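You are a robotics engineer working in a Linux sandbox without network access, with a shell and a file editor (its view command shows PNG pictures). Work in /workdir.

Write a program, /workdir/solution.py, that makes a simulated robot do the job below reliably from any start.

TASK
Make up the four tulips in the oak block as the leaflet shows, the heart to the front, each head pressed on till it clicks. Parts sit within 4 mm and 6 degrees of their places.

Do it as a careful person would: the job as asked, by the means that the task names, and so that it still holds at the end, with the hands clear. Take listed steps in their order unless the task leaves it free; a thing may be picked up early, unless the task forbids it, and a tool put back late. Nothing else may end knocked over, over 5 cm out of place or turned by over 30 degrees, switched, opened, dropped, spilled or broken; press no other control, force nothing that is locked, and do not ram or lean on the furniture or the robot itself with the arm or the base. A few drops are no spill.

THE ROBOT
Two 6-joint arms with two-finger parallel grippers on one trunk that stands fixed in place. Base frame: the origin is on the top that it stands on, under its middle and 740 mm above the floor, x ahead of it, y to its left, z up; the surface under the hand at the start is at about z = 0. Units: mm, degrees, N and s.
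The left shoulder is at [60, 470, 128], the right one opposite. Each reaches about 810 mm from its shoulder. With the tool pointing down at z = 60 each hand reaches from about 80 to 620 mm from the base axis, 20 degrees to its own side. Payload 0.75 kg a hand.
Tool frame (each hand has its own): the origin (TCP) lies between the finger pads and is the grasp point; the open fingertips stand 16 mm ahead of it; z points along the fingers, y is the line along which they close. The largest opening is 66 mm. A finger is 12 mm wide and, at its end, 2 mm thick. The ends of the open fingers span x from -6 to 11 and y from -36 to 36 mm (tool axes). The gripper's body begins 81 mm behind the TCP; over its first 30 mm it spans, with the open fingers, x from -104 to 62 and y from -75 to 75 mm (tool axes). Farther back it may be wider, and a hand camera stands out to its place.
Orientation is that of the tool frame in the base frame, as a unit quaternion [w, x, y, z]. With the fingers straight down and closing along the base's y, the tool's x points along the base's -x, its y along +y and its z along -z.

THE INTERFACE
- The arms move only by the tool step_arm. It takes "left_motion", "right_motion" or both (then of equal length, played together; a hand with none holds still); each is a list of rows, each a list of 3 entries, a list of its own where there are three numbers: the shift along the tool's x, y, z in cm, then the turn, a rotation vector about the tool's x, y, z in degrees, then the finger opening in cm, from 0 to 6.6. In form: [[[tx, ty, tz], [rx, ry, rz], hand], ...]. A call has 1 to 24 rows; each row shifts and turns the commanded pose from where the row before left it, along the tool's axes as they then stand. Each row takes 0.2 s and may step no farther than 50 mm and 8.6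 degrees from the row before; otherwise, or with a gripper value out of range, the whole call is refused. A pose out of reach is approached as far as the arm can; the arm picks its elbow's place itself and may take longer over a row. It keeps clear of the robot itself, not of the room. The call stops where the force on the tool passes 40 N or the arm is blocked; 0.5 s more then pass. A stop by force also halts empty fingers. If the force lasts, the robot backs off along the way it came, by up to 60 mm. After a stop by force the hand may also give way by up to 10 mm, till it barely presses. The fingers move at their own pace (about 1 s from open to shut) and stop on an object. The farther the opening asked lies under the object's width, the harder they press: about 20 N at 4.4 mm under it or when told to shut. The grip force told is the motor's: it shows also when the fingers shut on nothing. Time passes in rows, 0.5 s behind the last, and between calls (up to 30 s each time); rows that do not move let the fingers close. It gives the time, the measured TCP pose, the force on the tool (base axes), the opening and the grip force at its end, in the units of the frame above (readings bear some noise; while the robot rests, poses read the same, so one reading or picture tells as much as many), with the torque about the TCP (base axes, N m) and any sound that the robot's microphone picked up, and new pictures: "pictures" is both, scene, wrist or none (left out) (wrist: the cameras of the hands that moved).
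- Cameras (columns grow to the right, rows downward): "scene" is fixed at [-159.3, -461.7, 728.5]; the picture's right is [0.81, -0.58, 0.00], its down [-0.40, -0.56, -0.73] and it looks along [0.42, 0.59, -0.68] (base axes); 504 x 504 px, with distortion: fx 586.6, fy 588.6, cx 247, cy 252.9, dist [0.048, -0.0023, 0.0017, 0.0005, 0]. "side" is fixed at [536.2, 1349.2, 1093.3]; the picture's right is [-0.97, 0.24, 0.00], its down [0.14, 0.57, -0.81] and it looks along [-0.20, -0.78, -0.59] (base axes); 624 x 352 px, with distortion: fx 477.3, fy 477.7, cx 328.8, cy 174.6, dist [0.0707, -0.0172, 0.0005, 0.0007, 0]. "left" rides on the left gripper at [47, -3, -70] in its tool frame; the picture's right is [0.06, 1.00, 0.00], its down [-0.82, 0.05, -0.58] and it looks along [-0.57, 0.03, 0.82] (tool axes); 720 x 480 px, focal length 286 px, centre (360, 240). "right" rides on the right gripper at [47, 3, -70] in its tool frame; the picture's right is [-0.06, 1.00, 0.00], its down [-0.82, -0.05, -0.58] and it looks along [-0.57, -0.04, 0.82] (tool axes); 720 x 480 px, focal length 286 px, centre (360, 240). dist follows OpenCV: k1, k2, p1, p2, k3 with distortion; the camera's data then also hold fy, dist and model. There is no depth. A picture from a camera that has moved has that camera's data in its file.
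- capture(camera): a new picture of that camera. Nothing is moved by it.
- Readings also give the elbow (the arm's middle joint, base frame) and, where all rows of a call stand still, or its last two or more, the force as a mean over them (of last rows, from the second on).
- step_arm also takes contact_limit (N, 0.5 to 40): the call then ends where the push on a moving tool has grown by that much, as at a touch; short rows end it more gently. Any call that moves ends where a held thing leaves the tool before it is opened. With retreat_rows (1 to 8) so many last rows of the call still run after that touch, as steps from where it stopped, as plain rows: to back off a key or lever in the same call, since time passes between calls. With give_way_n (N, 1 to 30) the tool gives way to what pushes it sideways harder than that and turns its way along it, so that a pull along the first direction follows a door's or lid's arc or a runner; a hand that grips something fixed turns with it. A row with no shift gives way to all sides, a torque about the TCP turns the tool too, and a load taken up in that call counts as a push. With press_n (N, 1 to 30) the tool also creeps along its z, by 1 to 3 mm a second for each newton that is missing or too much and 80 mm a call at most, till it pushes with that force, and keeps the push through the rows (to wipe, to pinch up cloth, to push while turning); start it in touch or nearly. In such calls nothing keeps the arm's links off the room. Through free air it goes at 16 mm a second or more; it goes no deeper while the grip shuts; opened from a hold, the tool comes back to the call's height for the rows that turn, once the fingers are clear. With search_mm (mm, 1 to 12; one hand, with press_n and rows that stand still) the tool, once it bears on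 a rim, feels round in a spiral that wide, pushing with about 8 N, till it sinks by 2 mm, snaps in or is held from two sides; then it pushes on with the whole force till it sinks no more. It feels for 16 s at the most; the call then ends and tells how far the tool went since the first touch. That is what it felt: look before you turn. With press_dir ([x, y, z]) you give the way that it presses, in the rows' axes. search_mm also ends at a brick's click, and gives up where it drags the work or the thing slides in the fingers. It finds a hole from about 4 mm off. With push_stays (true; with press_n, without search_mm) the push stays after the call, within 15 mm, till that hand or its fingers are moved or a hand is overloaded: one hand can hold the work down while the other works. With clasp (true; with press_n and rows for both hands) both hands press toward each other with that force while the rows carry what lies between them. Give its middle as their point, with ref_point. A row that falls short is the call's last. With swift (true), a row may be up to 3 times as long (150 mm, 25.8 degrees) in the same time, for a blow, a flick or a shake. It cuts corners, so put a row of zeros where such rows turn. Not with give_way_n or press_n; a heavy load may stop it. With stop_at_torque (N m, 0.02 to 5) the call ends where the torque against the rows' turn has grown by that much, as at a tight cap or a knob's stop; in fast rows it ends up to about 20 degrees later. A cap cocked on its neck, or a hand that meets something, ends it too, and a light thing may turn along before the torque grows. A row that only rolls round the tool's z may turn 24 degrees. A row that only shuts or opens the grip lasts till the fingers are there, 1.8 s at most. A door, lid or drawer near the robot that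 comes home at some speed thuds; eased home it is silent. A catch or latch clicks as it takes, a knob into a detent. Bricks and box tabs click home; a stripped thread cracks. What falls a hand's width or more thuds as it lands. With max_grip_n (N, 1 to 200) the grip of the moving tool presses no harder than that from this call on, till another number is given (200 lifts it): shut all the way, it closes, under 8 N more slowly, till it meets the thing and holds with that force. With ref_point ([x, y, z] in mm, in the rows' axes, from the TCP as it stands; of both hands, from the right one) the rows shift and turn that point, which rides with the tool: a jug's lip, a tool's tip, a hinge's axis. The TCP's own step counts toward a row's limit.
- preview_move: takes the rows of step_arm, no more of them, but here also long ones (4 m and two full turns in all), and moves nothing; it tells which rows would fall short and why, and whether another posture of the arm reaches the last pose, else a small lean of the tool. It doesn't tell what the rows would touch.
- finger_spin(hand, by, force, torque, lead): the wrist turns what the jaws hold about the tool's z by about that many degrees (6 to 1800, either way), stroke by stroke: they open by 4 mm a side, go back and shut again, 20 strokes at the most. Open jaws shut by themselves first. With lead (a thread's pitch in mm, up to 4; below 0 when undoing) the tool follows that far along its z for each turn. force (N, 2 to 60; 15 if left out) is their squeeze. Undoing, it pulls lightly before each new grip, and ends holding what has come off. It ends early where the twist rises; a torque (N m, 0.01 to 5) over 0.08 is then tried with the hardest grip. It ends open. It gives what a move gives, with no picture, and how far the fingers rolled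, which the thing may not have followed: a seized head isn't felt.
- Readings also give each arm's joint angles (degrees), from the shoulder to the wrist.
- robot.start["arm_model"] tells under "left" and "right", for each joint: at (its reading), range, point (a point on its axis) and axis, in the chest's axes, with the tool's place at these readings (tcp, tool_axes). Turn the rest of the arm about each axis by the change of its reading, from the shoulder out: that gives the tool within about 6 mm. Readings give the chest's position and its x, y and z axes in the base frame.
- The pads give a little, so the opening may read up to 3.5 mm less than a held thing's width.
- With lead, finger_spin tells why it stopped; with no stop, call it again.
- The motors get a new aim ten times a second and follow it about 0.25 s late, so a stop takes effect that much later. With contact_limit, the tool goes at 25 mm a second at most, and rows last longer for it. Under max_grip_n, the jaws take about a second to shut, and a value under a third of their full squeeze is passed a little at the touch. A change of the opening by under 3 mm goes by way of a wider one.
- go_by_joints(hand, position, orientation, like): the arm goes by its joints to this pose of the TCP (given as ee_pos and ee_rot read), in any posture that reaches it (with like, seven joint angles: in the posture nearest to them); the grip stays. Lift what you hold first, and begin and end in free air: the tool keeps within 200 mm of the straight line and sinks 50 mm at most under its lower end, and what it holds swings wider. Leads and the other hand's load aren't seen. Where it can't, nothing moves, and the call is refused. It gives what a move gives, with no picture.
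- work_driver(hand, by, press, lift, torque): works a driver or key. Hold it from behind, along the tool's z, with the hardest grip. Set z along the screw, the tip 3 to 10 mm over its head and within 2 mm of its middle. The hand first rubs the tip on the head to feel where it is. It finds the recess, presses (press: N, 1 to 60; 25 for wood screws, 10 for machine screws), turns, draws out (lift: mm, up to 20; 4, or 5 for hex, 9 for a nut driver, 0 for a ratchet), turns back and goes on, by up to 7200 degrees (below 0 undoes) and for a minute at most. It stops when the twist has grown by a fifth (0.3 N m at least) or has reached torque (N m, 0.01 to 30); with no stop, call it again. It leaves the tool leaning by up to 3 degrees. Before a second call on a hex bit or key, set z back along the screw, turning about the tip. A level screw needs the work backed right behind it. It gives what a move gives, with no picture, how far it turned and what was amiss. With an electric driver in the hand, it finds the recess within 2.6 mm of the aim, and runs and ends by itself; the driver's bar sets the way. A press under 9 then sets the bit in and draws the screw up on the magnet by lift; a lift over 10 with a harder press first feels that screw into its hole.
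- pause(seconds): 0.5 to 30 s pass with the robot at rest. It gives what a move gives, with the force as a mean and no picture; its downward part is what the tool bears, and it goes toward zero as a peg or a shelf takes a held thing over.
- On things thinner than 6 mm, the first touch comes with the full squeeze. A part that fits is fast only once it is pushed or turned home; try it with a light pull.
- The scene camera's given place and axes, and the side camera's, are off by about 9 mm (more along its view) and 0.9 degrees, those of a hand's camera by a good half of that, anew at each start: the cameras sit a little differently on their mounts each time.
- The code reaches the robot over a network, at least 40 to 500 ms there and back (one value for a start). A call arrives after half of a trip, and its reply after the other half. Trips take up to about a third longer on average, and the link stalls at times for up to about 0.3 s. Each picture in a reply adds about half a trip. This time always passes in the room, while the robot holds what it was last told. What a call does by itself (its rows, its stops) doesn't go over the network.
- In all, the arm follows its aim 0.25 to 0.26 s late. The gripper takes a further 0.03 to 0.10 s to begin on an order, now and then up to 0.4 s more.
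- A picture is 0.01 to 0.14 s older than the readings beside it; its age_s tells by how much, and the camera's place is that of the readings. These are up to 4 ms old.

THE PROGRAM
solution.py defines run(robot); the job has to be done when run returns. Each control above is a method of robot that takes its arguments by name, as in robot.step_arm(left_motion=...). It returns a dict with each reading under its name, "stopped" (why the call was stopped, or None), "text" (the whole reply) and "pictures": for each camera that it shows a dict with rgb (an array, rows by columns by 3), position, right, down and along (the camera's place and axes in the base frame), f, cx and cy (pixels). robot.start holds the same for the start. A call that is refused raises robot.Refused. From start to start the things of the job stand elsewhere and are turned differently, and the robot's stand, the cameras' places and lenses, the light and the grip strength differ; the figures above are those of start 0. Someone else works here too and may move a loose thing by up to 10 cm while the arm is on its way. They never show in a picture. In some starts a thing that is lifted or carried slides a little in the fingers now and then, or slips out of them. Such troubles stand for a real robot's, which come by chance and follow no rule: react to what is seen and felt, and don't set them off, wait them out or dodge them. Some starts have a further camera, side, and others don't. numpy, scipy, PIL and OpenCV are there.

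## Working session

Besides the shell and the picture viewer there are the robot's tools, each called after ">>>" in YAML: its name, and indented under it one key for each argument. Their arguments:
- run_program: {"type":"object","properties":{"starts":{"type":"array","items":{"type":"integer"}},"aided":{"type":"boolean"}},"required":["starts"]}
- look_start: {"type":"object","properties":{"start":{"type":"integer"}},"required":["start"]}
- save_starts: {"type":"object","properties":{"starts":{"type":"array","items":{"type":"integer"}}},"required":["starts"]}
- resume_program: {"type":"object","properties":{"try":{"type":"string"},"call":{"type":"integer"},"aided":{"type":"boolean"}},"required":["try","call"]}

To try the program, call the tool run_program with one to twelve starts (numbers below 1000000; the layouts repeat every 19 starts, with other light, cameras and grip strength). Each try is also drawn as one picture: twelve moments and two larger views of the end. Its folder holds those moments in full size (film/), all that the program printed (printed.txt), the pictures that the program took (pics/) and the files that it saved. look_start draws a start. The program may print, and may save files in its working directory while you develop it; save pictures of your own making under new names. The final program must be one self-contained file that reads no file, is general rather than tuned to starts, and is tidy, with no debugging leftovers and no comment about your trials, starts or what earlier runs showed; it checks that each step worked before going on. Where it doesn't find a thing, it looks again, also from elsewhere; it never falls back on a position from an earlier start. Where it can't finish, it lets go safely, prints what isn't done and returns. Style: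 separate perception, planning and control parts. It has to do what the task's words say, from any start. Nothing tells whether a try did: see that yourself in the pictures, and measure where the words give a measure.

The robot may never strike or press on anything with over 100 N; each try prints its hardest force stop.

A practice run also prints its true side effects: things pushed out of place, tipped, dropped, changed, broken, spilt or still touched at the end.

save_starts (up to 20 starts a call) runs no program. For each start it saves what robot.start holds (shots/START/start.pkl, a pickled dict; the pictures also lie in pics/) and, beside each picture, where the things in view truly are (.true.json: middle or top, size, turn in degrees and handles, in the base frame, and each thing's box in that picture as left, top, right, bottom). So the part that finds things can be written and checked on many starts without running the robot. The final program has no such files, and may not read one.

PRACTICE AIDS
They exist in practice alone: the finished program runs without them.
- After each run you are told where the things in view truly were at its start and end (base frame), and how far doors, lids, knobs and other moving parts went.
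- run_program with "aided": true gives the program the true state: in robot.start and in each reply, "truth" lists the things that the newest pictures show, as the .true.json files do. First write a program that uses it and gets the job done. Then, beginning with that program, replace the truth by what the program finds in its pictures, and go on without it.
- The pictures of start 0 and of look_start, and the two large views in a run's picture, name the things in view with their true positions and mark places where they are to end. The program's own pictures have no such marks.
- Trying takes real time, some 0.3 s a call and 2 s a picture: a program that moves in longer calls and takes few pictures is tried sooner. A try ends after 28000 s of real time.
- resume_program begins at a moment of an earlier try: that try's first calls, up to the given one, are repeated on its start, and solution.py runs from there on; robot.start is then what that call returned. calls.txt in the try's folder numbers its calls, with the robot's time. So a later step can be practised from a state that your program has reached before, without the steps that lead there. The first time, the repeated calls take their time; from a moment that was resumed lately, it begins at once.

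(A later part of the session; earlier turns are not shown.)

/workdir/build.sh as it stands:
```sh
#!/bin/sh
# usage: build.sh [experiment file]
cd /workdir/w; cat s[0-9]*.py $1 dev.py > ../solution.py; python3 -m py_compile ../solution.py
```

```bash
cd /workdir/w; wc s*.py x_*.py dev.py build.sh; cat s0_geometry.py
```

```text
  342  1842 14461 s0_geometry.py
  308  1672 14408 s1_camera.py
  453  3012 24697 s2_parts.py
  264  1660 13371 s3_planning.py
  179   977  8550 s4_control.py
  254  1459 13193 s5_job.py
   31    51  1358 x_collect.py
   16    30   889 x_hyst.py
   19    43   783 x_stem.py
   40   226  1923 dev.py
 1906 10972 93633 total
"""Make up four tulips in the oak block with a two-armed robot.

The file has five parts: geometry, perception, planning, control and the job itself.
Lengths are in mm, angles in degrees; a pose is a 4 x 4 matrix in the robot's base frame.
"""
import itertools
import math
from collections import namedtuple

import cv2
import numpy as np
from scipy.ndimage import map_coordinates
from scipy.spatial import ConvexHull
from scipy.spatial.transform import Rotation

cv2.setNumThreads(1)

# =============================================================================================
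# Geometry: the parts, the leaflet's design and the robot
# =============================================================================================

# The block's frame: x to the right and y to the back as seen from the heart, z up from the table.
BLOCK_HALF = np.array([110.0, 40.0])
BLOCK_TOP = 44.0
HOLES = np.array([[x, 0.0, BLOCK_TOP] for x in (-81, -27, 27, 81)])
HEART = np.array([0.0, -25.0, BLOCK_TOP])
HEART_TO_FRONT = -90.0

# The leaflet's design, hole by hole from the left.
STEM_LENGTHS = (161.0, 211.0, 186.0, 136.0)
LEAF_DIRECTIONS = (125.0, 240.0, 300.0, 55.0)
HEAD_COLOURS = ("pink", "white", "yellow", "red")

X, Y, Z = np.eye(3)


class Trouble(Exception):
    """A step did not work out."""


def unit(vector):
    vector = np.asarray(vector, float)
    return vector / (np.linalg.norm(vector, axis=-1, keepdims=True) + 1e-12)


def length(vector):
    return np.linalg.norm(vector, axis=-1)


def wrap(angle):
    return (angle + 180.0) % 360.0 - 180.0


def heading(angle):
    return np.array([math.cos(math.radians(angle)), math.sin(math.radians(angle)), 0.0])


def bearing(vector):
    return math.degrees(math.atan2(vector[1], vector[0]))


def angle_between(a, b):
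    return math.degrees(math.acos(np.clip(unit(a) @ unit(b), -1.0, 1.0)))


def turn(vector):
    """The rotation matrix of a rotation vector."""
    return cv2.Rodrigues(np.radians(np.asarray(vector, float)))[0]


def turn_vector(matrix):
    return np.degrees(cv2.Rodrigues(np.ascontiguousarray(matrix[:3, :3]))[0].ravel())


def turn_onto(a, b):
    """The smallest rotation that takes direction a to direction b."""
    return turn(unit(np.cross(a, b)) * angle_between(a, b))


def frame(axes=None, origin=(0.0, 0.0, 0.0)):
    pose = np.eye(4)
    if axes is not None:
        pose[:3, :3] = axes
    pose[:3, 3] = origin
    return pose


def flat_frame(x, y, yaw, z=0.0):
    return frame(turn(Z * yaw), (x, y, z))


def screw(six):
    return frame(turn(six[:3]), six[3:6])


def inverse(pose):
    return frame(pose[:3, :3].T, -pose[:3, 3] @ pose[:3, :3])


def place(pose, points):
    return np.asarray(points, float) @ pose[:3, :3].T + pose[:3, 3]


def shifted(pose, shift):
    return frame(pose[:3, :3], pose[:3, 3] + shift)


def between(a, b, share):
    """The pose that lies the given share of the way from a to b."""
    axes = a[:3, :3] @ turn(turn_vector(a[:3, :3].T @ b[:3, :3]) * share)
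    return frame(axes, a[:3, 3] + (b[:3, 3] - a[:3, 3]) * share)


def along(a, b, spacing):
    return np.linspace(a, b, int(length(np.subtract(b, a)) / spacing) + 2)


def hand_axes(azimuth, pitch, roll=0.0):
    """Tool axes with the fingers raised by pitch from straight down, toward the azimuth."""
    return turn(Z * azimuth) @ turn(Y * (180.0 - pitch)) @ turn(Z * roll)


def solve(misfit, start, spread, robust=True, rounds=4):
    """Least squares with a prior of the given spread around zero; returns values and misfit."""
    values, spread = np.array(start, float), np.asarray(spread, float)
    for _ in range(rounds):
        errors = misfit(values)
        slopes = np.array([(misfit(values + step) - errors) / 1e-3 for step in np.diag(spread * 1e-3)]).T
        step = np.zeros(len(values))
        for _ in range(4 if robust else 1):
            weights = 1.0 / (1.0 + (errors + slopes @ step) ** 2 / 4.0) if robust else np.ones(len(errors))
            weighted = slopes.T * weights
            step = -np.linalg.solve(weighted @ slopes + np.eye(len(values)), weighted @ errors + values / spread)
        values += step * spread
    return values, misfit(values)


def box_corners(xs, ys, zs):
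    return np.array(list(itertools.product(xs, ys, zs)), float)


def lathe(*profile):
    """A round solid about the z axis, from pairs of height and radius."""
    return np.array([heading(angle) * radius + Z * height for height, radius in profile for angle in range(0, 360, 15)])


def balls(points, radius):
    points = np.atleast_2d(points)
    return np.c_[points, np.broadcast_to(radius, len(points))]


def place_balls(pose, some):
    return np.c_[place(pose, some[:, :3]), some[:, 3]]


def rectangle(half_x, half_y, height=0.0):
    return np.array([(x * half_x, y * half_y, height) for x, y in ((1, 1), (-1, 1), (-1, -1), (1, -1))], float)


def rim_of(corners, spacing):
    """Points along the sides of a polygon, and the direction of the side at each."""
    sides = [(along(a, b, spacing)[1:-1], unit(b - a)) for a, b in zip(corners, np.roll(corners, -1, 0))]
    return (np.vstack([points for points, _ in sides]),
            np.vstack([np.tile(direction, (len(points), 1)) for points, direction in sides]))


NO_BALLS = np.zeros((0, 4))

# The peg board and the stems' rest, with x along the rows of pegs and along the stems.
BOARD_HALF, BOARD_TOP, PEG_TOP = (125.0, 62.0), 10.0, 26.0
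PEGS = box_corners((-99, -33, 33, 99), (-33, 33), [BOARD_TOP])
REST_HALF, REST_PLATE, REST_RAILS, REST_STEMS, REST_TOP = (45.0, 75.0), 6.0, 40.0, 21.0, 23.0
# The leaflet leans back from its foot, toward +x.
LEAFLET_HALF, LEAFLET_HEIGHT, LEAFLET_DEPTH, LEAFLET_LEAN = 210.0, 297.0, 193.0, 27.0

# A leaf stands on the origin and leans toward +x. Its blade: height, then x and y of rim, rib and rim.
COLLAR_RADIUS, COLLAR_HEIGHT = 6.8, 18.0
BLADE = np.array([[10, 6.0, -3.4, 7.4, -0.2, 6.3, 3.8], [19, 6.6, -5.0, 9.0, -0.2, 6.3, 5.1],
                  [28, 7.2, -7.7, 10.7, -0.2, 6.9, 7.6], [39, 8.2, -10.1, 13.2, -0.2, 8.8, 9.2],
                  [50, 11.9, -11.6, 16.6, -0.3, 11.0, 10.0], [60, 17.7, -11.8, 20.6, -0.4, 12.9, 9.5],
                  [69, 22.3, -10.5, 24.4, -0.5, 16.9, 8.2], [76, 26.0, -7.0, 27.4, -0.5, 23.1, 5.3],
                  [82, 29.8, -0.6, 29.9, -0.5, 29.8, -0.4]])
BLADE_SECTIONS = np.array([[(*row[k:k + 2], row[0]) for k in (1, 3, 5)] for row in BLADE])
LEAF_SOLIDS = [lathe((0, 6.6), (1, COLLAR_RADIUS), (15.6, COLLAR_RADIUS), (COLLAR_HEIGHT, 5.7))] + [
    np.vstack(pair) for pair in zip(BLADE_SECTIONS, BLADE_SECTIONS[1:])]

STEM_RADIUS, PIN_RADIUS, PIN_LENGTH = 3.0, 2.15, 6.0
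HEAD_RADIUS, SOCKET_RADIUS, SOCKET_HEIGHT = 17.0, 5.5, 7.0


class Part:
    """A loose part. Its frame has the origin in the middle of its foot and z along its axis.

    solids make up its outline, probes are balls that touch that outline from within, and bulk is
    balls that hold all of it. width is what the fingers span. Its pose is None while it is in a
    hand or nobody knows where it is.
    """

    def __init__(self, name, colour, width, solids, probes, bulk):
        self.name, self.colour, self.width = name, colour, width
        self.solids, self.probes, self.bulk = solids, probes, bulk
        self.pose = None
        self.fitted = False


class Stem(Part):
    def __init__(self, size):
        self.size, self.shoulder = size, size - PIN_LENGTH
        solid = lathe((0, 2.4), (0.8, STEM_RADIUS), (self.shoulder, STEM_RADIUS))
        super().__init__(f"{size:.0f} mm stem", "green", 2 * STEM_RADIUS, [solid],
                         balls(along(Z * 3, Z * (self.shoulder - 3), 9), STEM_RADIUS),
                         balls(along(Z * 2, Z * (size - 2), 5), 3.5))


class Leaf(Part):
    def __init__(self, number):
        collar = balls([Z * 6.5, Z * 11.5], COLLAR_RADIUS)
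        rims = BLADE_SECTIONS[2:, ::2].reshape(-1, 3)
        blade = np.vstack([BLADE_SECTIONS[1:], (BLADE_SECTIONS[1:-1] + BLADE_SECTIONS[2:]) / 2]).reshape(-1, 3)
        super().__init__(f"leaf {number}", "green", 2 * COLLAR_RADIUS, LEAF_SOLIDS,
                         np.vstack([collar] * 3 + [balls(rims, 0.0)]),
                         np.vstack([collar + (0, 0, 0, 0.7), balls(blade, 1.5)]))


class Head(Part):
    def __init__(self, colour):
        socket = lathe((0, SOCKET_RADIUS), (SOCKET_HEIGHT, SOCKET_RADIUS))
        bulb = lathe((6, 6), (8, 11), (14, 15), (23, HEAD_RADIUS), (34, HEAD_RADIUS), (46, 14.5), (56, 10))
        probes = np.array([(0, 0, 4, 4), (0, 0, 22, 16), (0, 0, 29, HEAD_RADIUS), (0, 0, 43, 13.5)], float)
        super().__init__(f"{colour} head", colour, 2 * HEAD_RADIUS, [socket, bulb], probes, probes + (0, 0, 0, 1.5))


# The hand as convex solids in the tool frame. A finger is given for the +y side, shut.
FINGER_SOLIDS = (
    np.vstack([box_corners((-2.5, 8), (0, 2), [16]), box_corners((-19, 20), (3, 21), [-36])]),
    np.vstack([box_corners((-19, 24), (3, 42), [-36]), box_corners((-30, 30), (6, 42), [-81])]),
)
BODY_SOLIDS = (
    box_corners((-35, 35), (-75, 75), (-81, -111)),
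    np.vstack([box_corners([-104], (-24, 24), (-92, -112)), box_corners([-62], (-24, 24), [-81]),
               box_corners([-35], (-24, 24), (-81, -140)), box_corners([-85], (-24, 24), [-135])]),
    box_corners((35, 63), (-18, 18), (-62, -111)),
    box_corners((-36, 36), (-42, 42), (-111, -205)),
)
FINGER_EDGES = np.array([[[8.3, 1.6, 15.8], [14.0, 14.3, -12.7]],
                         [[4.7, 0.0, 15.9], [-0.9, -0.1, 15.8]],
                         [[-1.6, -0.1, 15.7], [-16.6, 4.1, -25.2]]])
WIDE_OPEN = 66.0
PAD_MIDDLE = 2.7


def hand_solids(opening):
    fingers = [(solid + Y * opening / 2) * (1, side, 1) for side in (1, -1) for solid in FINGER_SOLIDS]
    return fingers + list(BODY_SOLIDS)


class ArmModel:
    """One arm's kinematics, with what calibration has learnt about its joints and its camera.

    "Read" joint angles are those of the motors; "true" ones say where the links really are.
    """

    UPPER, KINK, FORE, HAND = math.hypot(300.0, 59.55), math.atan2(59.55, 300.0), 300.0, 199.7
    # The wrist stays bent one way: the controller loses track of an arm whose wrist is straight.
    LOW = np.array([-170.0, -100.0, 15.0, -168.0, 14.0, -168.0])
    HIGH = np.array([170.0, 67.0, 172.0, 168.0, 121.0, 168.0])
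    # Joint offsets, sag under gravity, the base's shift, the camera's turn and shift.
    ERROR_SPREAD = np.r_[[1.0] * 3, [2.2] * 3, 0.2, 0.2, 0.5, 0.5, [1.0] * 3, [0.4] * 3, [4.0] * 3]

    def __init__(self, side, start):
        self.side = side
        self.mirror = -1.0 if side == "left" else 1.0
        told = start["arm_model"][side]
        self.shoulder = np.array(told["point"][1]) + np.round(start["chest position"])
        self.start_joints = np.delete(told["at"], 2)
        picture = start["pictures"][side]
        u, _, v = np.linalg.svd(np.column_stack([picture[axis] for axis in ("right", "down", "along")]))
        self.told_mount = inverse(self.chain(self.start_joints)[0]) @ frame(u @ v, picture["position"])
        self.errors = np.zeros(len(self.ERROR_SPREAD))

    def chain(self, joints):
        """The tool's pose and, for each joint, a point on its axis and that axis."""
        spin = self.mirror * Z
        waist = turn(spin * joints[0])
        elbow = self.shoulder + waist @ turn(Y * joints[1]) @ (59.55, 0.0, 300.0)
        forearm = waist @ turn(Y * (joints[1] + joints[2]))
        wrist = elbow + forearm[:, 2] * self.FORE
        rolled = forearm @ turn(spin * joints[3])
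        tool = rolled @ turn(Y * joints[4]) @ turn(spin * joints[5])
        points = np.array([self.shoulder, self.shoulder, elbow, wrist, wrist, wrist])
        axes = np.array([spin, waist[:, 1], waist[:, 1], forearm @ spin, rolled[:, 1], tool @ spin])
        return frame(tool, wrist + tool[:, 2] * self.HAND), points, axes

    def rates(self, joints, point=(0.0, 0.0, 0.0)):
        """How far a point of the tool frame moves for one degree of each joint (3 x 6)."""
        tool, points, axes = self.chain(joints)
        return np.radians(np.cross(axes, place(tool, point) - points)).T

    def joint_errors(self, joints):
        tool, points, axes = self.chain(joints)
        hand = np.cross(axes[1:5], place(tool, (-15.0, 0.0, -130.0)) - points[1:5])[:, 2] * 0.008
        forearm = np.cross(axes[1:3], (points[2] + points[3]) / 2 - points[1:3])[:, 2] * 0.009
        load = np.r_[0.0, hand[:2] + forearm, hand[2:], 0.0]
        return self.errors[:6] - load * np.r_[0.0, self.errors[6:10], 0.0]

    @property
    def mount(self):
        """The camera's true pose in the tool frame."""
        return self.told_mount @ screw(self.errors[13:19])

    def true_joints(self, read):
        return read + self.joint_errors(read)

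    def read_joints(self, true):
        return true - self.joint_errors(true - self.errors[:6])

    def tool(self, true):
        return shifted(self.chain(true)[0], self.errors[10:13])

    def reach(self, tool):
        """The true joint angles that put the tool at this pose, or None."""
        wrist = tool[:3, 3] - tool[:3, 2] * self.HAND - self.shoulder - self.errors[10:13]
        cosine = (wrist @ wrist - self.UPPER ** 2 - self.FORE ** 2) / (2 * self.UPPER * self.FORE)
        if abs(cosine) > 0.97:
            return None
        bend = math.acos(cosine)
        waist = math.atan2(wrist[1], wrist[0])
        upper = (math.atan2(math.hypot(wrist[0], wrist[1]), wrist[2])
                 - math.atan2(self.FORE * math.sin(bend), self.UPPER + self.FORE * cosine))
        rest = (turn(Z * math.degrees(waist)) @ turn(Y * math.degrees(upper + bend))).T @ tool[:3, :3]
        joints = np.degrees([self.mirror * waist, upper - self.KINK, bend + self.KINK,
                             self.mirror * math.atan2(rest[1, 2], rest[0, 2]),
                             math.acos(np.clip(rest[2, 2], -1.0, 1.0)),
                             self.mirror * math.atan2(rest[2, 1], -rest[2, 0])])
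        return joints if (joints > self.LOW).all() and (joints < self.HIGH).all() else None

    def joints_in(self, reply):
        """The read joint angles of a reply, sharpened by its finer reading of the tool's place."""
        joints = np.delete(reply[self.side + "_joint angles"], 2)
        rates = self.rates(joints)
        gap = reply[self.side + "_ee_pos"] - self.chain(joints)[0][:3, 3]
        return joints + rates.T @ np.linalg.solve(rates @ rates.T + np.eye(3) * 20.0, gap)wc: build.sh: No such file or directory
```

```bash
cd /workdir/w; cat s4_control.py; cat s5_job.py
```

```text
# =============================================================================================
# Control: soft, sticky joints under a controller that takes steps of the tool
# =============================================================================================

class Arm:
    """One arm: where it is, what it was last told, and what it carries."""

    # How far the command must lead a joint to move it against friction, and its N m per degree.
    FRICTION = np.array([0.17, 0.85, 0.45, 0.35, 0.38, 0.2])
    STIFFNESS = np.array([2.5, 4.8, 5.3, 1.1, 1.25, 0.5])

    def __init__(self, side, start):
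        self.side = side
        self.model = ArmModel(side, start)
        self.read = self.model.start_joints
        self.aim = self.read.copy()
        self.opening = self.width = WIDE_OPEN
        self.squeeze = 200.0
        self.leads = np.array([-self.FRICTION, self.FRICTION])
        self.part, self.held = None, None
        self.force = np.zeros(3)

    @property
    def joints(self):
        return self.model.true_joints(self.read)

    @property
    def tool(self):
        return self.model.tool(self.joints)

    @property
    def load(self):
        return NO_BALLS if self.part is None else place_balls(self.held, self.part.bulk)

    def body(self, joints=None):
        """Balls all over the arm, with the margin that the other arm keeps."""
        joints = self.joints if joints is None else joints
        hand = place_balls(self.model.tool(joints), np.vstack([HandShape(self.width).balls, self.load]))
        return np.vstack([link_balls(self.model, joints), hand]) + (0, 0, 0, 10.0)

    def lead(self, motion, slack=0.03):
        """What to add to the command for joints that are to move this way."""
        return np.where(motion > slack, self.leads[1], 0.0) + np.where(motion < -slack, self.leads[0], 0.0)

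    def strain(self, force, point=(0.0, 0.0, 0.0)):
        """What to add to the command for the hand to push with this force at a point of the tool."""
        return np.degrees(force @ self.model.rates(self.joints, point)) / 1000.0 / self.STIFFNESS

    def aims_along(self, path, hold=2):
        """Commands that take the joints along a path of true angles and leave them unstrained."""
        path = np.array([self.read] + [self.model.read_joints(joints) for joints in path])
        aims = [joints + self.lead(motion) for joints, motion in zip(path[1:], np.diff(path, axis=0))]
        return aims + aims[-1:] * hold + [path[-1]]

    def rows_to(self, aim):
        """Rows that take the command to these read angles, none longer than a row may be."""
        before, after = self.model.chain(self.aim)[0], self.model.chain(aim)[0]
        step = inverse(before) @ after
        rotation = turn_vector(step)
        if length(step[:3, 3]) > 48 or length(rotation) > 8.4 or np.abs(aim - self.aim).max() > 16:
            return self.rows_to((self.aim + aim) / 2) + self.rows_to(aim)
        self.aim = aim
        return [[(step[:3, 3] / 10).tolist(), rotation.tolist(), self.opening / 10]]


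class Rig:
    """Both arms and their cameras."""

    def __init__(self, robot, scene):
        self.robot, self.scene = robot, scene
        self.left, self.right = Arm("left", robot.start), Arm("right", robot.start)
        self.arms = self.left, self.right
        self.clicks = 0

    def other(self, arm):
        return self.right if arm is self.left else self.left

    def take_in(self, reply):
        for arm in self.arms:
            arm.read = arm.model.joints_in(reply)
            arm.width = reply[arm.side + "_gripper_width"]
            arm.force = np.array(reply[arm.side + "_force"])
        self.clicks += "click" in reply["text"].lower()
        return reply

    def send(self, aims, **options):
        """Plays lists of commands, by arm, together. Returns why they were stopped, or None."""
        rows = {arm: [] for arm in aims}
        for k in range(max(map(len, aims.values()))):
            for arm, some in aims.items():
                rows[arm] += arm.rows_to(some[min(k, len(some) - 1)])
            for arm in aims:
                rows[arm] += arm.rows_to(arm.aim) * (max(map(len, rows.values())) - len(rows[arm]))
        for k in range(0, max(map(len, rows.values())), 24):
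            motions = {arm.side + "_motion": some[k:k + 24] for arm, some in rows.items()}
            reply = self.take_in(self.robot.step_arm(**motions, **options))
            if reply["stopped"] or "now the measured one" in reply["text"]:
                for arm in aims:
                    arm.aim = arm.read.copy()
                return reply["stopped"] or "the arm fell short"
        return None

    def follow(self, arm, path, **options):
        stopped = self.send({arm: arm.aims_along(path)}, **options)
        if stopped:
            raise Trouble(f"the {arm.side} arm was stopped: {stopped}")

    def space(self, arm, opening=None, load=None, ignore=(), other=None):
        """The arm's room. other stands for the other arm's body where that is to be elsewhere."""
        obstacles = self.scene.obstacles(ignore, self.other(arm).body() if other is None else other)
        return Space(arm.model, obstacles, arm.width if opening is None else opening,
                     arm.load if load is None else load)

    def joints_for(self, arm, pose):
        joints = arm.model.reach(pose)
        if joints is None:
            raise Trouble(f"the {arm.side} arm can't reach a pose")
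        return joints

    def travel(self, arm, pose, ignore=()):
        """Goes to a pose by any free path."""
        self.follow(arm, self.space(arm, ignore=ignore).route(arm.joints, self.joints_for(arm, pose)))

    def park(self, arm):
        """Takes a hand out of the other's way."""
        side = 1.0 if arm is self.left else -1.0
        pose = frame(hand_axes(-30 * side, 0), (260.0, 370.0 * side, 270.0))
        if length(arm.tool[:3, 3] - pose[:3, 3]) > 40:
            self.travel(arm, pose)

    def line(self, arm, poses, pace):
        """The joint path that takes the tool through the poses in straight steps of this length."""
        path = []
        for a, b in zip([arm.tool] + list(poses), poses):
            span = max(length(b[:3, 3] - a[:3, 3]), 2.5 * length(turn_vector(inverse(a) @ b)))
            shares = np.linspace(0, 1, int(span / pace) + 2)[1:]
            path += [self.joints_for(arm, between(a, b, share)) for share in shares]
        return path

    def slide(self, arm, *poses, pace=12.0):
        self.follow(arm, self.line(arm, poses, pace))

    def settle(self, arm, pose, within=0.5, point=(0.0, 0.0, 0.0), tries=4):
        """Nudges the joints until a point of the tool is where this pose has it."""
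        goal = self.joints_for(arm, pose)
        for _ in range(tries):
            error = goal - arm.joints
            rates = arm.model.rates(arm.joints, point)
            note("settle", rates @ error, error)
            if length(rates @ error * (1.0, 1.0, 0.5)) < within:
                return
            # Joints that are nearly there stay stuck, and the others make up for them.
            moving = np.abs(error) * length(rates.T) > 0.5 * within
            stuck = rates[:, ~moving] @ error[~moving]
            free = rates * moving
            error = error * moving + free.T @ np.linalg.solve(free @ free.T + np.eye(3) * 4.0, stuck)
            wanted = arm.joints + error
            self.follow(arm, [wanted])
            for j in np.flatnonzero(np.abs(error) > 0.03):
                lead = arm.leads[int(error[j] > 0)]
                lead[j] += 0.6 * np.clip(wanted[j] - arm.joints[j], -0.3, 0.3)
        arm.leads += 0.1 * (np.array([-arm.FRICTION, arm.FRICTION]) - arm.leads)

    def grip(self, arm, opening, force=200.0):
        """Moves the fingers alone and returns the opening that they come to."""
        if (opening, force) != (arm.opening, arm.squeeze):
            arm.opening, arm.squeeze = float(opening), force
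            self.send({arm: [arm.aim] * 2}, max_grip_n=force)
        return arm.width

    def look(self, *arms):
        """New pictures from the cameras of these arms, at rest."""
        still = {arm.side + "_motion": arm.rows_to(arm.aim) for arm in arms}
        reply = self.take_in(self.robot.step_arm(pictures="wrist", **still))
        hands = {arm: [place(arm.tool, solid) for solid in hand_solids(arm.width)] for arm in self.arms}
        views = [View(arm.model, reply, hands[self.other(arm)]) for arm in arms]
        return views if len(arms) > 1 else views[0]


# =============================================================================================
# The job
# =============================================================================================

class Table:
    """What is known of the things on the table, and the looking that it comes from."""

    def __init__(self, rig):
        self.rig, self.scene = rig, rig.scene
        self.block = None
        self.stems = [Stem(size) for size in STEM_LENGTHS]
        self.leaves = [Leaf(number) for number in range(1, len(HOLES) + 1)]
        self.heads = [Head(colour) for colour in HEAD_COLOURS]
        # Until they have been seen, the parts and the leaflet may be anywhere within these.
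        self.scene.put_box("unseen", frame(origin=(300, 0, 0)), (500, 600, 85))
        self.scene.put_box("leaflet", frame(turn(Y * 25), (440, 110, 0)) @ frame(origin=(100, 0, 100)), (100, 320, 200))

    def put(self, part, pose):
        part.pose = pose
        self.scene.drop(part.name)
        if pose is not None:
            self.scene.balls[part.name] = place_balls(pose, part.bulk)

    def put_block(self, pose):
        self.block = levelled(pose)
        self.scene.put_box("block", self.block, (*BLOCK_HALF, BLOCK_TOP), rim=True)

    def hole(self, number):
        return frame(origin=place(self.block, HOLES[number]))

    def views_of(self, arm, spot, distance, count, azimuth=None):
        self.rig.park(self.rig.other(arm))
        self.rig.grip(arm, WIDE_OPEN)
        views = []
        for pose in survey_views(self.rig.space(arm), np.array(spot, float), distance, count, azimuth):
            self.rig.travel(arm, pose)
            views.append(self.rig.look(arm))
        return views

    def seek_block(self, arm):
        """Looks over the table from several places until the block is seen."""
        side = 1.0 if arm is self.rig.right else -1.0
        spots = [(320, 20), (250, 20), (390, 20), (320, 140), (320, -100)]
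        if self.block is not None:
            spots.insert(0, self.block[:2, 3])
        for (x, y), azimuth, distance in itertools.product(spots, (50, 10), (330, 380)):
            pose = aim_camera(arm.model, np.array([x, y, BLOCK_TOP]), side * azimuth, 0, distance)
            if self.rig.space(arm).room([pose]) > 18:
                self.rig.travel(arm, pose)
                fit = find_block(self.rig.look(arm))
                if fit:
                    self.put_block(fit.pose)
                    return fit
        raise Trouble("the block is not to be seen")

    def calibrate(self):
        """Looks at the block from many postures, to learn how each arm and camera is off."""
        rig = self.rig
        for _ in range(3):
            finger_fits, block_fits = [], []
            for arm in (rig.right, rig.left):
                rig.park(rig.other(arm))
                fits = [self.seek_block(arm)]
                for pose in varied_views(rig.space(arm), place(self.block, Z * BLOCK_TOP), 8):
                    rig.travel(arm, pose)
                    fits.append(find_block(rig.look(arm)))
                fits = [fit for fit in fits if fit]
                finger_fits += find_fingers([fit.marks[0].view for fit in fits])
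                block_fits += fits
            block, misfits = calibrate([arm.model for arm in rig.arms], finger_fits, block_fits, self.block)
            self.put_block(block)
            note("calibrate", misfits, [arm.model.errors.copy() for arm in rig.arms], self.block)
            if len(block_fits) >= 10 and np.percentile(misfits, 85) < 5:
                return [fit.marks[0].view for fit in block_fits]
        raise Trouble("the cameras could not be calibrated")

    def survey_stems(self):
        """Finds the stems and their rest, with the left hand's camera."""
        arm, seen = self.rig.left, []
        for spot in ((270, 260, 20), (220, 190, 20), (340, 320, 20), (200, 330, 20), (350, 170, 20)):
            views = self.views_of(arm, spot, 380, 2, -80)
            poses = [fit.pose @ frame(origin=Z * stem.size / 2) for stem, fit in find_stems(views, self.stems).items()]
            seen += views
            if poses:
                middle = np.mean(poses, 0)
                views = self.views_of(arm, middle[:3, 3], 290, 3, bearing(middle[:3, 2]) - 90)
                for stem, fit in find_stems(views, self.stems).items():
                    self.put(stem, fit.pose)
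            if all(stem.pose is not None for stem in self.stems):
                break
        raised = [stem.pose @ frame(origin=Z * stem.size / 2) for stem in self.stems if stem.pose is not None and stem.pose[2, 3] > 12]
        if raised:
            middle = np.mean(raised, 0)
            rest = flat_frame(*middle[:2, 3], bearing(middle[:3, 2]), middle[2, 3] - REST_STEMS)
            half = REST_HALF[1] + 20.0 * (len(self.stems) - len(raised))
            self.scene.put_box("rest", rest, (REST_HALF[0], half, REST_PLATE))
            for side in (1, -1):
                self.scene.put_box(f"rail {side}", rest @ frame(origin=X * REST_RAILS * side), (4.5, half, REST_TOP), rim=True)
        return seen

    def survey_board(self):
        """Finds the heads, the leaves and their peg board, with the right hand's camera."""
        arm, seen = self.rig.right, []
        for spot in ((310, -180, 30), (240, -110, 30), (400, -250, 30), (230, -270, 30), (400, -100, 30)):
            views = self.views_of(arm, spot, 380, 3, 70)
            seen += views
            fits = [find_head(views, head, around(spot, 260)) for head in self.heads if head.colour != "white"]
            if sum(fit is not None for fit in fits) < 2:
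                continue
            middle = np.median([fit.pose[:3, 3] for fit in fits if fit], 0)
            views = self.views_of(arm, middle + (80, 10, 15), 260, 4, 80)
            for head in self.heads:
                fit = find_head(views, head, around(middle, 130))
                self.put(head, fit and fit.pose)
            for leaf, fit in zip(self.leaves, find_leaves(views, around(middle + (130, 10, 0), 170), len(self.leaves))):
                self.put(leaf, fit.pose)
            if all(part.pose is not None for part in self.leaves + self.heads):
                break
        feet = np.array([part.pose[:3, 3] for part in self.leaves + self.heads if part.pose is not None and part.pose[2, 2] > 0.9])
        board = find_board(views, feet)
        if board is None:
            raise Trouble("the peg board is not to be seen")
        self.scene.put_box("board", board, (*BOARD_HALF, BOARD_TOP), rim=True)
        self.scene.balls["pegs"] = balls(place(board, np.vstack([PEGS + Z * z for z in (2, 6, 10, PEG_TOP - BOARD_TOP - 2)])), 2.8)
        self.scene.put_box("beyond the board", frame(origin=(300, board[1, 3] - 460, 0)), (500, 300, 45))
        note("board", board)
        return seen

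    def survey(self):
        views = self.calibrate()[::2] + self.survey_stems() + self.survey_board()
        for view in views:
            view.update()
        leaflet = find_leaflet(views)
        if leaflet is not None:
            back = frame(turn(Y * LEAFLET_LEAN)) @ frame(origin=(70, 0, LEAFLET_HEIGHT / 2))
            self.scene.put_box("leaflet", leaflet @ back, (73, LEAFLET_HALF + 5, LEAFLET_HEIGHT / 2 + 5), rim=True)
            self.scene.put_box("leaflet's foot", leaflet @ frame(origin=X * (LEAFLET_DEPTH + 60) / 2), (LEAFLET_DEPTH / 2 - 25, LEAFLET_HALF + 5, 100))
        self.scene.drop("unseen")
        note("survey", leaflet, {part.name: part.pose for part in self.stems + self.leaves + self.heads} and 0)
        note("parts", [(part.name, part.pose) for part in self.stems + self.leaves + self.heads])


class Job:
    def __init__(self, robot):
        self.rig = Rig(robot, Scene())
        self.table = Table(self.rig)

    # ----- Picking a part up

    def pick(self, arm, part, spin_wanted=0.0):
        rig, opening = self.rig, part.width + 14.0
        found = best_grasp(rig.space(arm, opening, other=NO_BALLS), part, grasps_for(part, spin_wanted))
        if found is None:
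            raise Trouble(f"there is no room to grasp the {part.name}")
        grasp = found[0]
        note("grasp", part.name, list(grasp), found[1])
        rig.park(rig.other(arm))
        rig.grip(arm, opening)
        rig.travel(arm, backed(part.pose @ hand_on(grasp), 50))
        fit = find_again(rig.look(arm), part)
        note("again", fit.support, fit.pose[:3, 3] - part.pose[:3, 3], fit.pose, part.pose)
        if fit.support > 0.3:
            self.table.put(part, fit.pose)
        tool = part.pose @ hand_on(grasp)
        rig.slide(arm, backed(tool, 30), backed(tool, 8))
        rig.settle(arm, tool, 1.0)
        rig.look(arm)
        width = rig.grip(arm, 0.0, 20.0)
        note("gripped", width, arm.tool[:3, 3] - tool[:3, 3])
        if abs(width - part.width) > 4.5:
            raise Trouble(f"the fingers missed the {part.name}")
        upward = part.pose[:3, 2] if part.pose[2, 2] > 0.9 else Z
        arm.part, arm.held = part, inverse(hand_on(grasp))
        self.table.put(part, None)
        rig.slide(arm, shifted(arm.tool, upward * 22), pace=4.0)
        rig.slide(arm, shifted(arm.tool, Z * 23))
        return grasp

    # ----- Putting it in its place

    def bring(self, arm, seat, ways, elevation):
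        """Takes the held part over a seat and the other hand's camera to where it can watch.

        ways are pairs of a cost and of the tool poses that the hand will then go through.
        """
        rig, watcher = self.rig, self.rig.other(arm)
        space = rig.space(arm, arm.part.width + 10.0, NO_BALLS, other=NO_BALLS)
        scores = [min(space.room(poses), 6.0) for _, poses in ways]
        options = [(room - cost - max(0.0, abs(arm.model.reach(poses[0])[3]) - 80) / 30, poses) for room, (cost, poses) in zip(scores, ways) if room > 0]
        if not options:
            raise Trouble(f"there is no room to fit the {arm.part.name}")
        score, poses = max(options, key=lambda option: option[0])
        note("way", score, bearing(poses[0][:3, 2]), arm.model.reach(poses[0]))
        rig.park(watcher)
        rig.travel(arm, shifted(poses[0], Z * 15))
        swept = np.vstack([arm.body()] + [arm.body(arm.model.reach(pose)) for pose in poses[::2] + poses[-1:]])
        pose = watching_pose(rig.space(watcher, WIDE_OPEN, other=swept), seat[:3, 3], elevation, arm, poses[0],
                             rig.scene.obstacles(["block"]), watcher.joints)
        note("watch", bearing(pose[:3, 2]), watcher.model.reach(pose))
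        rig.grip(watcher, WIDE_OPEN)
        rig.travel(watcher, pose)
        rig.slide(arm, poses[0], pace=5.0)

    def see_held(self, arm, views, play):
        """Measures anew how the part sits in the hand."""
        pads = arm.tool @ frame(origin=(PAD_MIDDLE, 0.0, 7.0))
        fit = find_held(views, arm.part, arm.tool @ arm.held, pads, play)
        change = inverse(pads) @ fit.pose @ inverse(arm.tool @ arm.held) @ pads
        note("held", fit.support, change[:3, 3], turn_vector(change), fit.pose)
        if fit.support > 0.3:
            arm.held = inverse(arm.tool) @ fit.pose
        return fit.support > 0.3

    def over(self, arm, seat, gap):
        """The tool pose that has the held part in line with a seat, its foot so far above it."""
        part = arm.tool @ arm.held
        return frame(turn_onto(part[:3, 2], seat[:3, 2]) @ part[:3, :3], place(seat, Z * gap)) @ inverse(arm.held)

    def line_up(self, arm, find_seat, gaps):
        """Corrects the hand by both cameras until the part is right over its seat; returns the seat."""
        rig = self.rig
        for attempt in range(7):
            views = rig.look(arm, rig.other(arm))
            seat = find_seat(views)
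            if seat is None or not self.see_held(arm, views, 1.0 if attempt == 0 else 0.4):
                note("unseen", seat)
                continue
            off = inverse(seat) @ arm.tool @ arm.held
            note("off", off[:3, 3], angle_between(off[:3, 2], Z), seat)
            if attempt and length(off[:2, 3]) < 0.45 and angle_between(off[:3, 2], Z) < 2 and off[2, 3] < gaps[1] + 2:
                return seat
            rough = length(off[:2, 3]) > 2 or angle_between(off[:3, 2], Z) > 4
            rig.settle(arm, self.over(arm, seat, gaps[0 if rough else 1]), 0.6 if rough else 0.25, arm.held[:3, 3])
        raise Trouble(f"the {arm.part.name} could not be lined up")

    def lower(self, arm, seat, gaps, most=3.0):
        """Lowers the held part step by step until it lags; returns how high its foot then is over the seat."""
        start = self.over(arm, seat, 0.0)
        for gap in gaps:
            self.rig.follow(arm, [self.rig.joints_for(arm, shifted(start, seat[:3, 2] * gap))])
            foot = place(inverse(seat) @ arm.tool, arm.held[:3, 3])
            note("lower", gap, foot, arm.force)
            if foot[2] > gap + most:
                break
        return foot[2]

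    def let_go(self, arm):
        part = arm.part
        self.table.put(part, arm.tool @ arm.held)
        self.rig.grip(arm, part.width + 10.0)
        arm.part = None
        self.rig.slide(arm, backed(arm.tool, 40))
```

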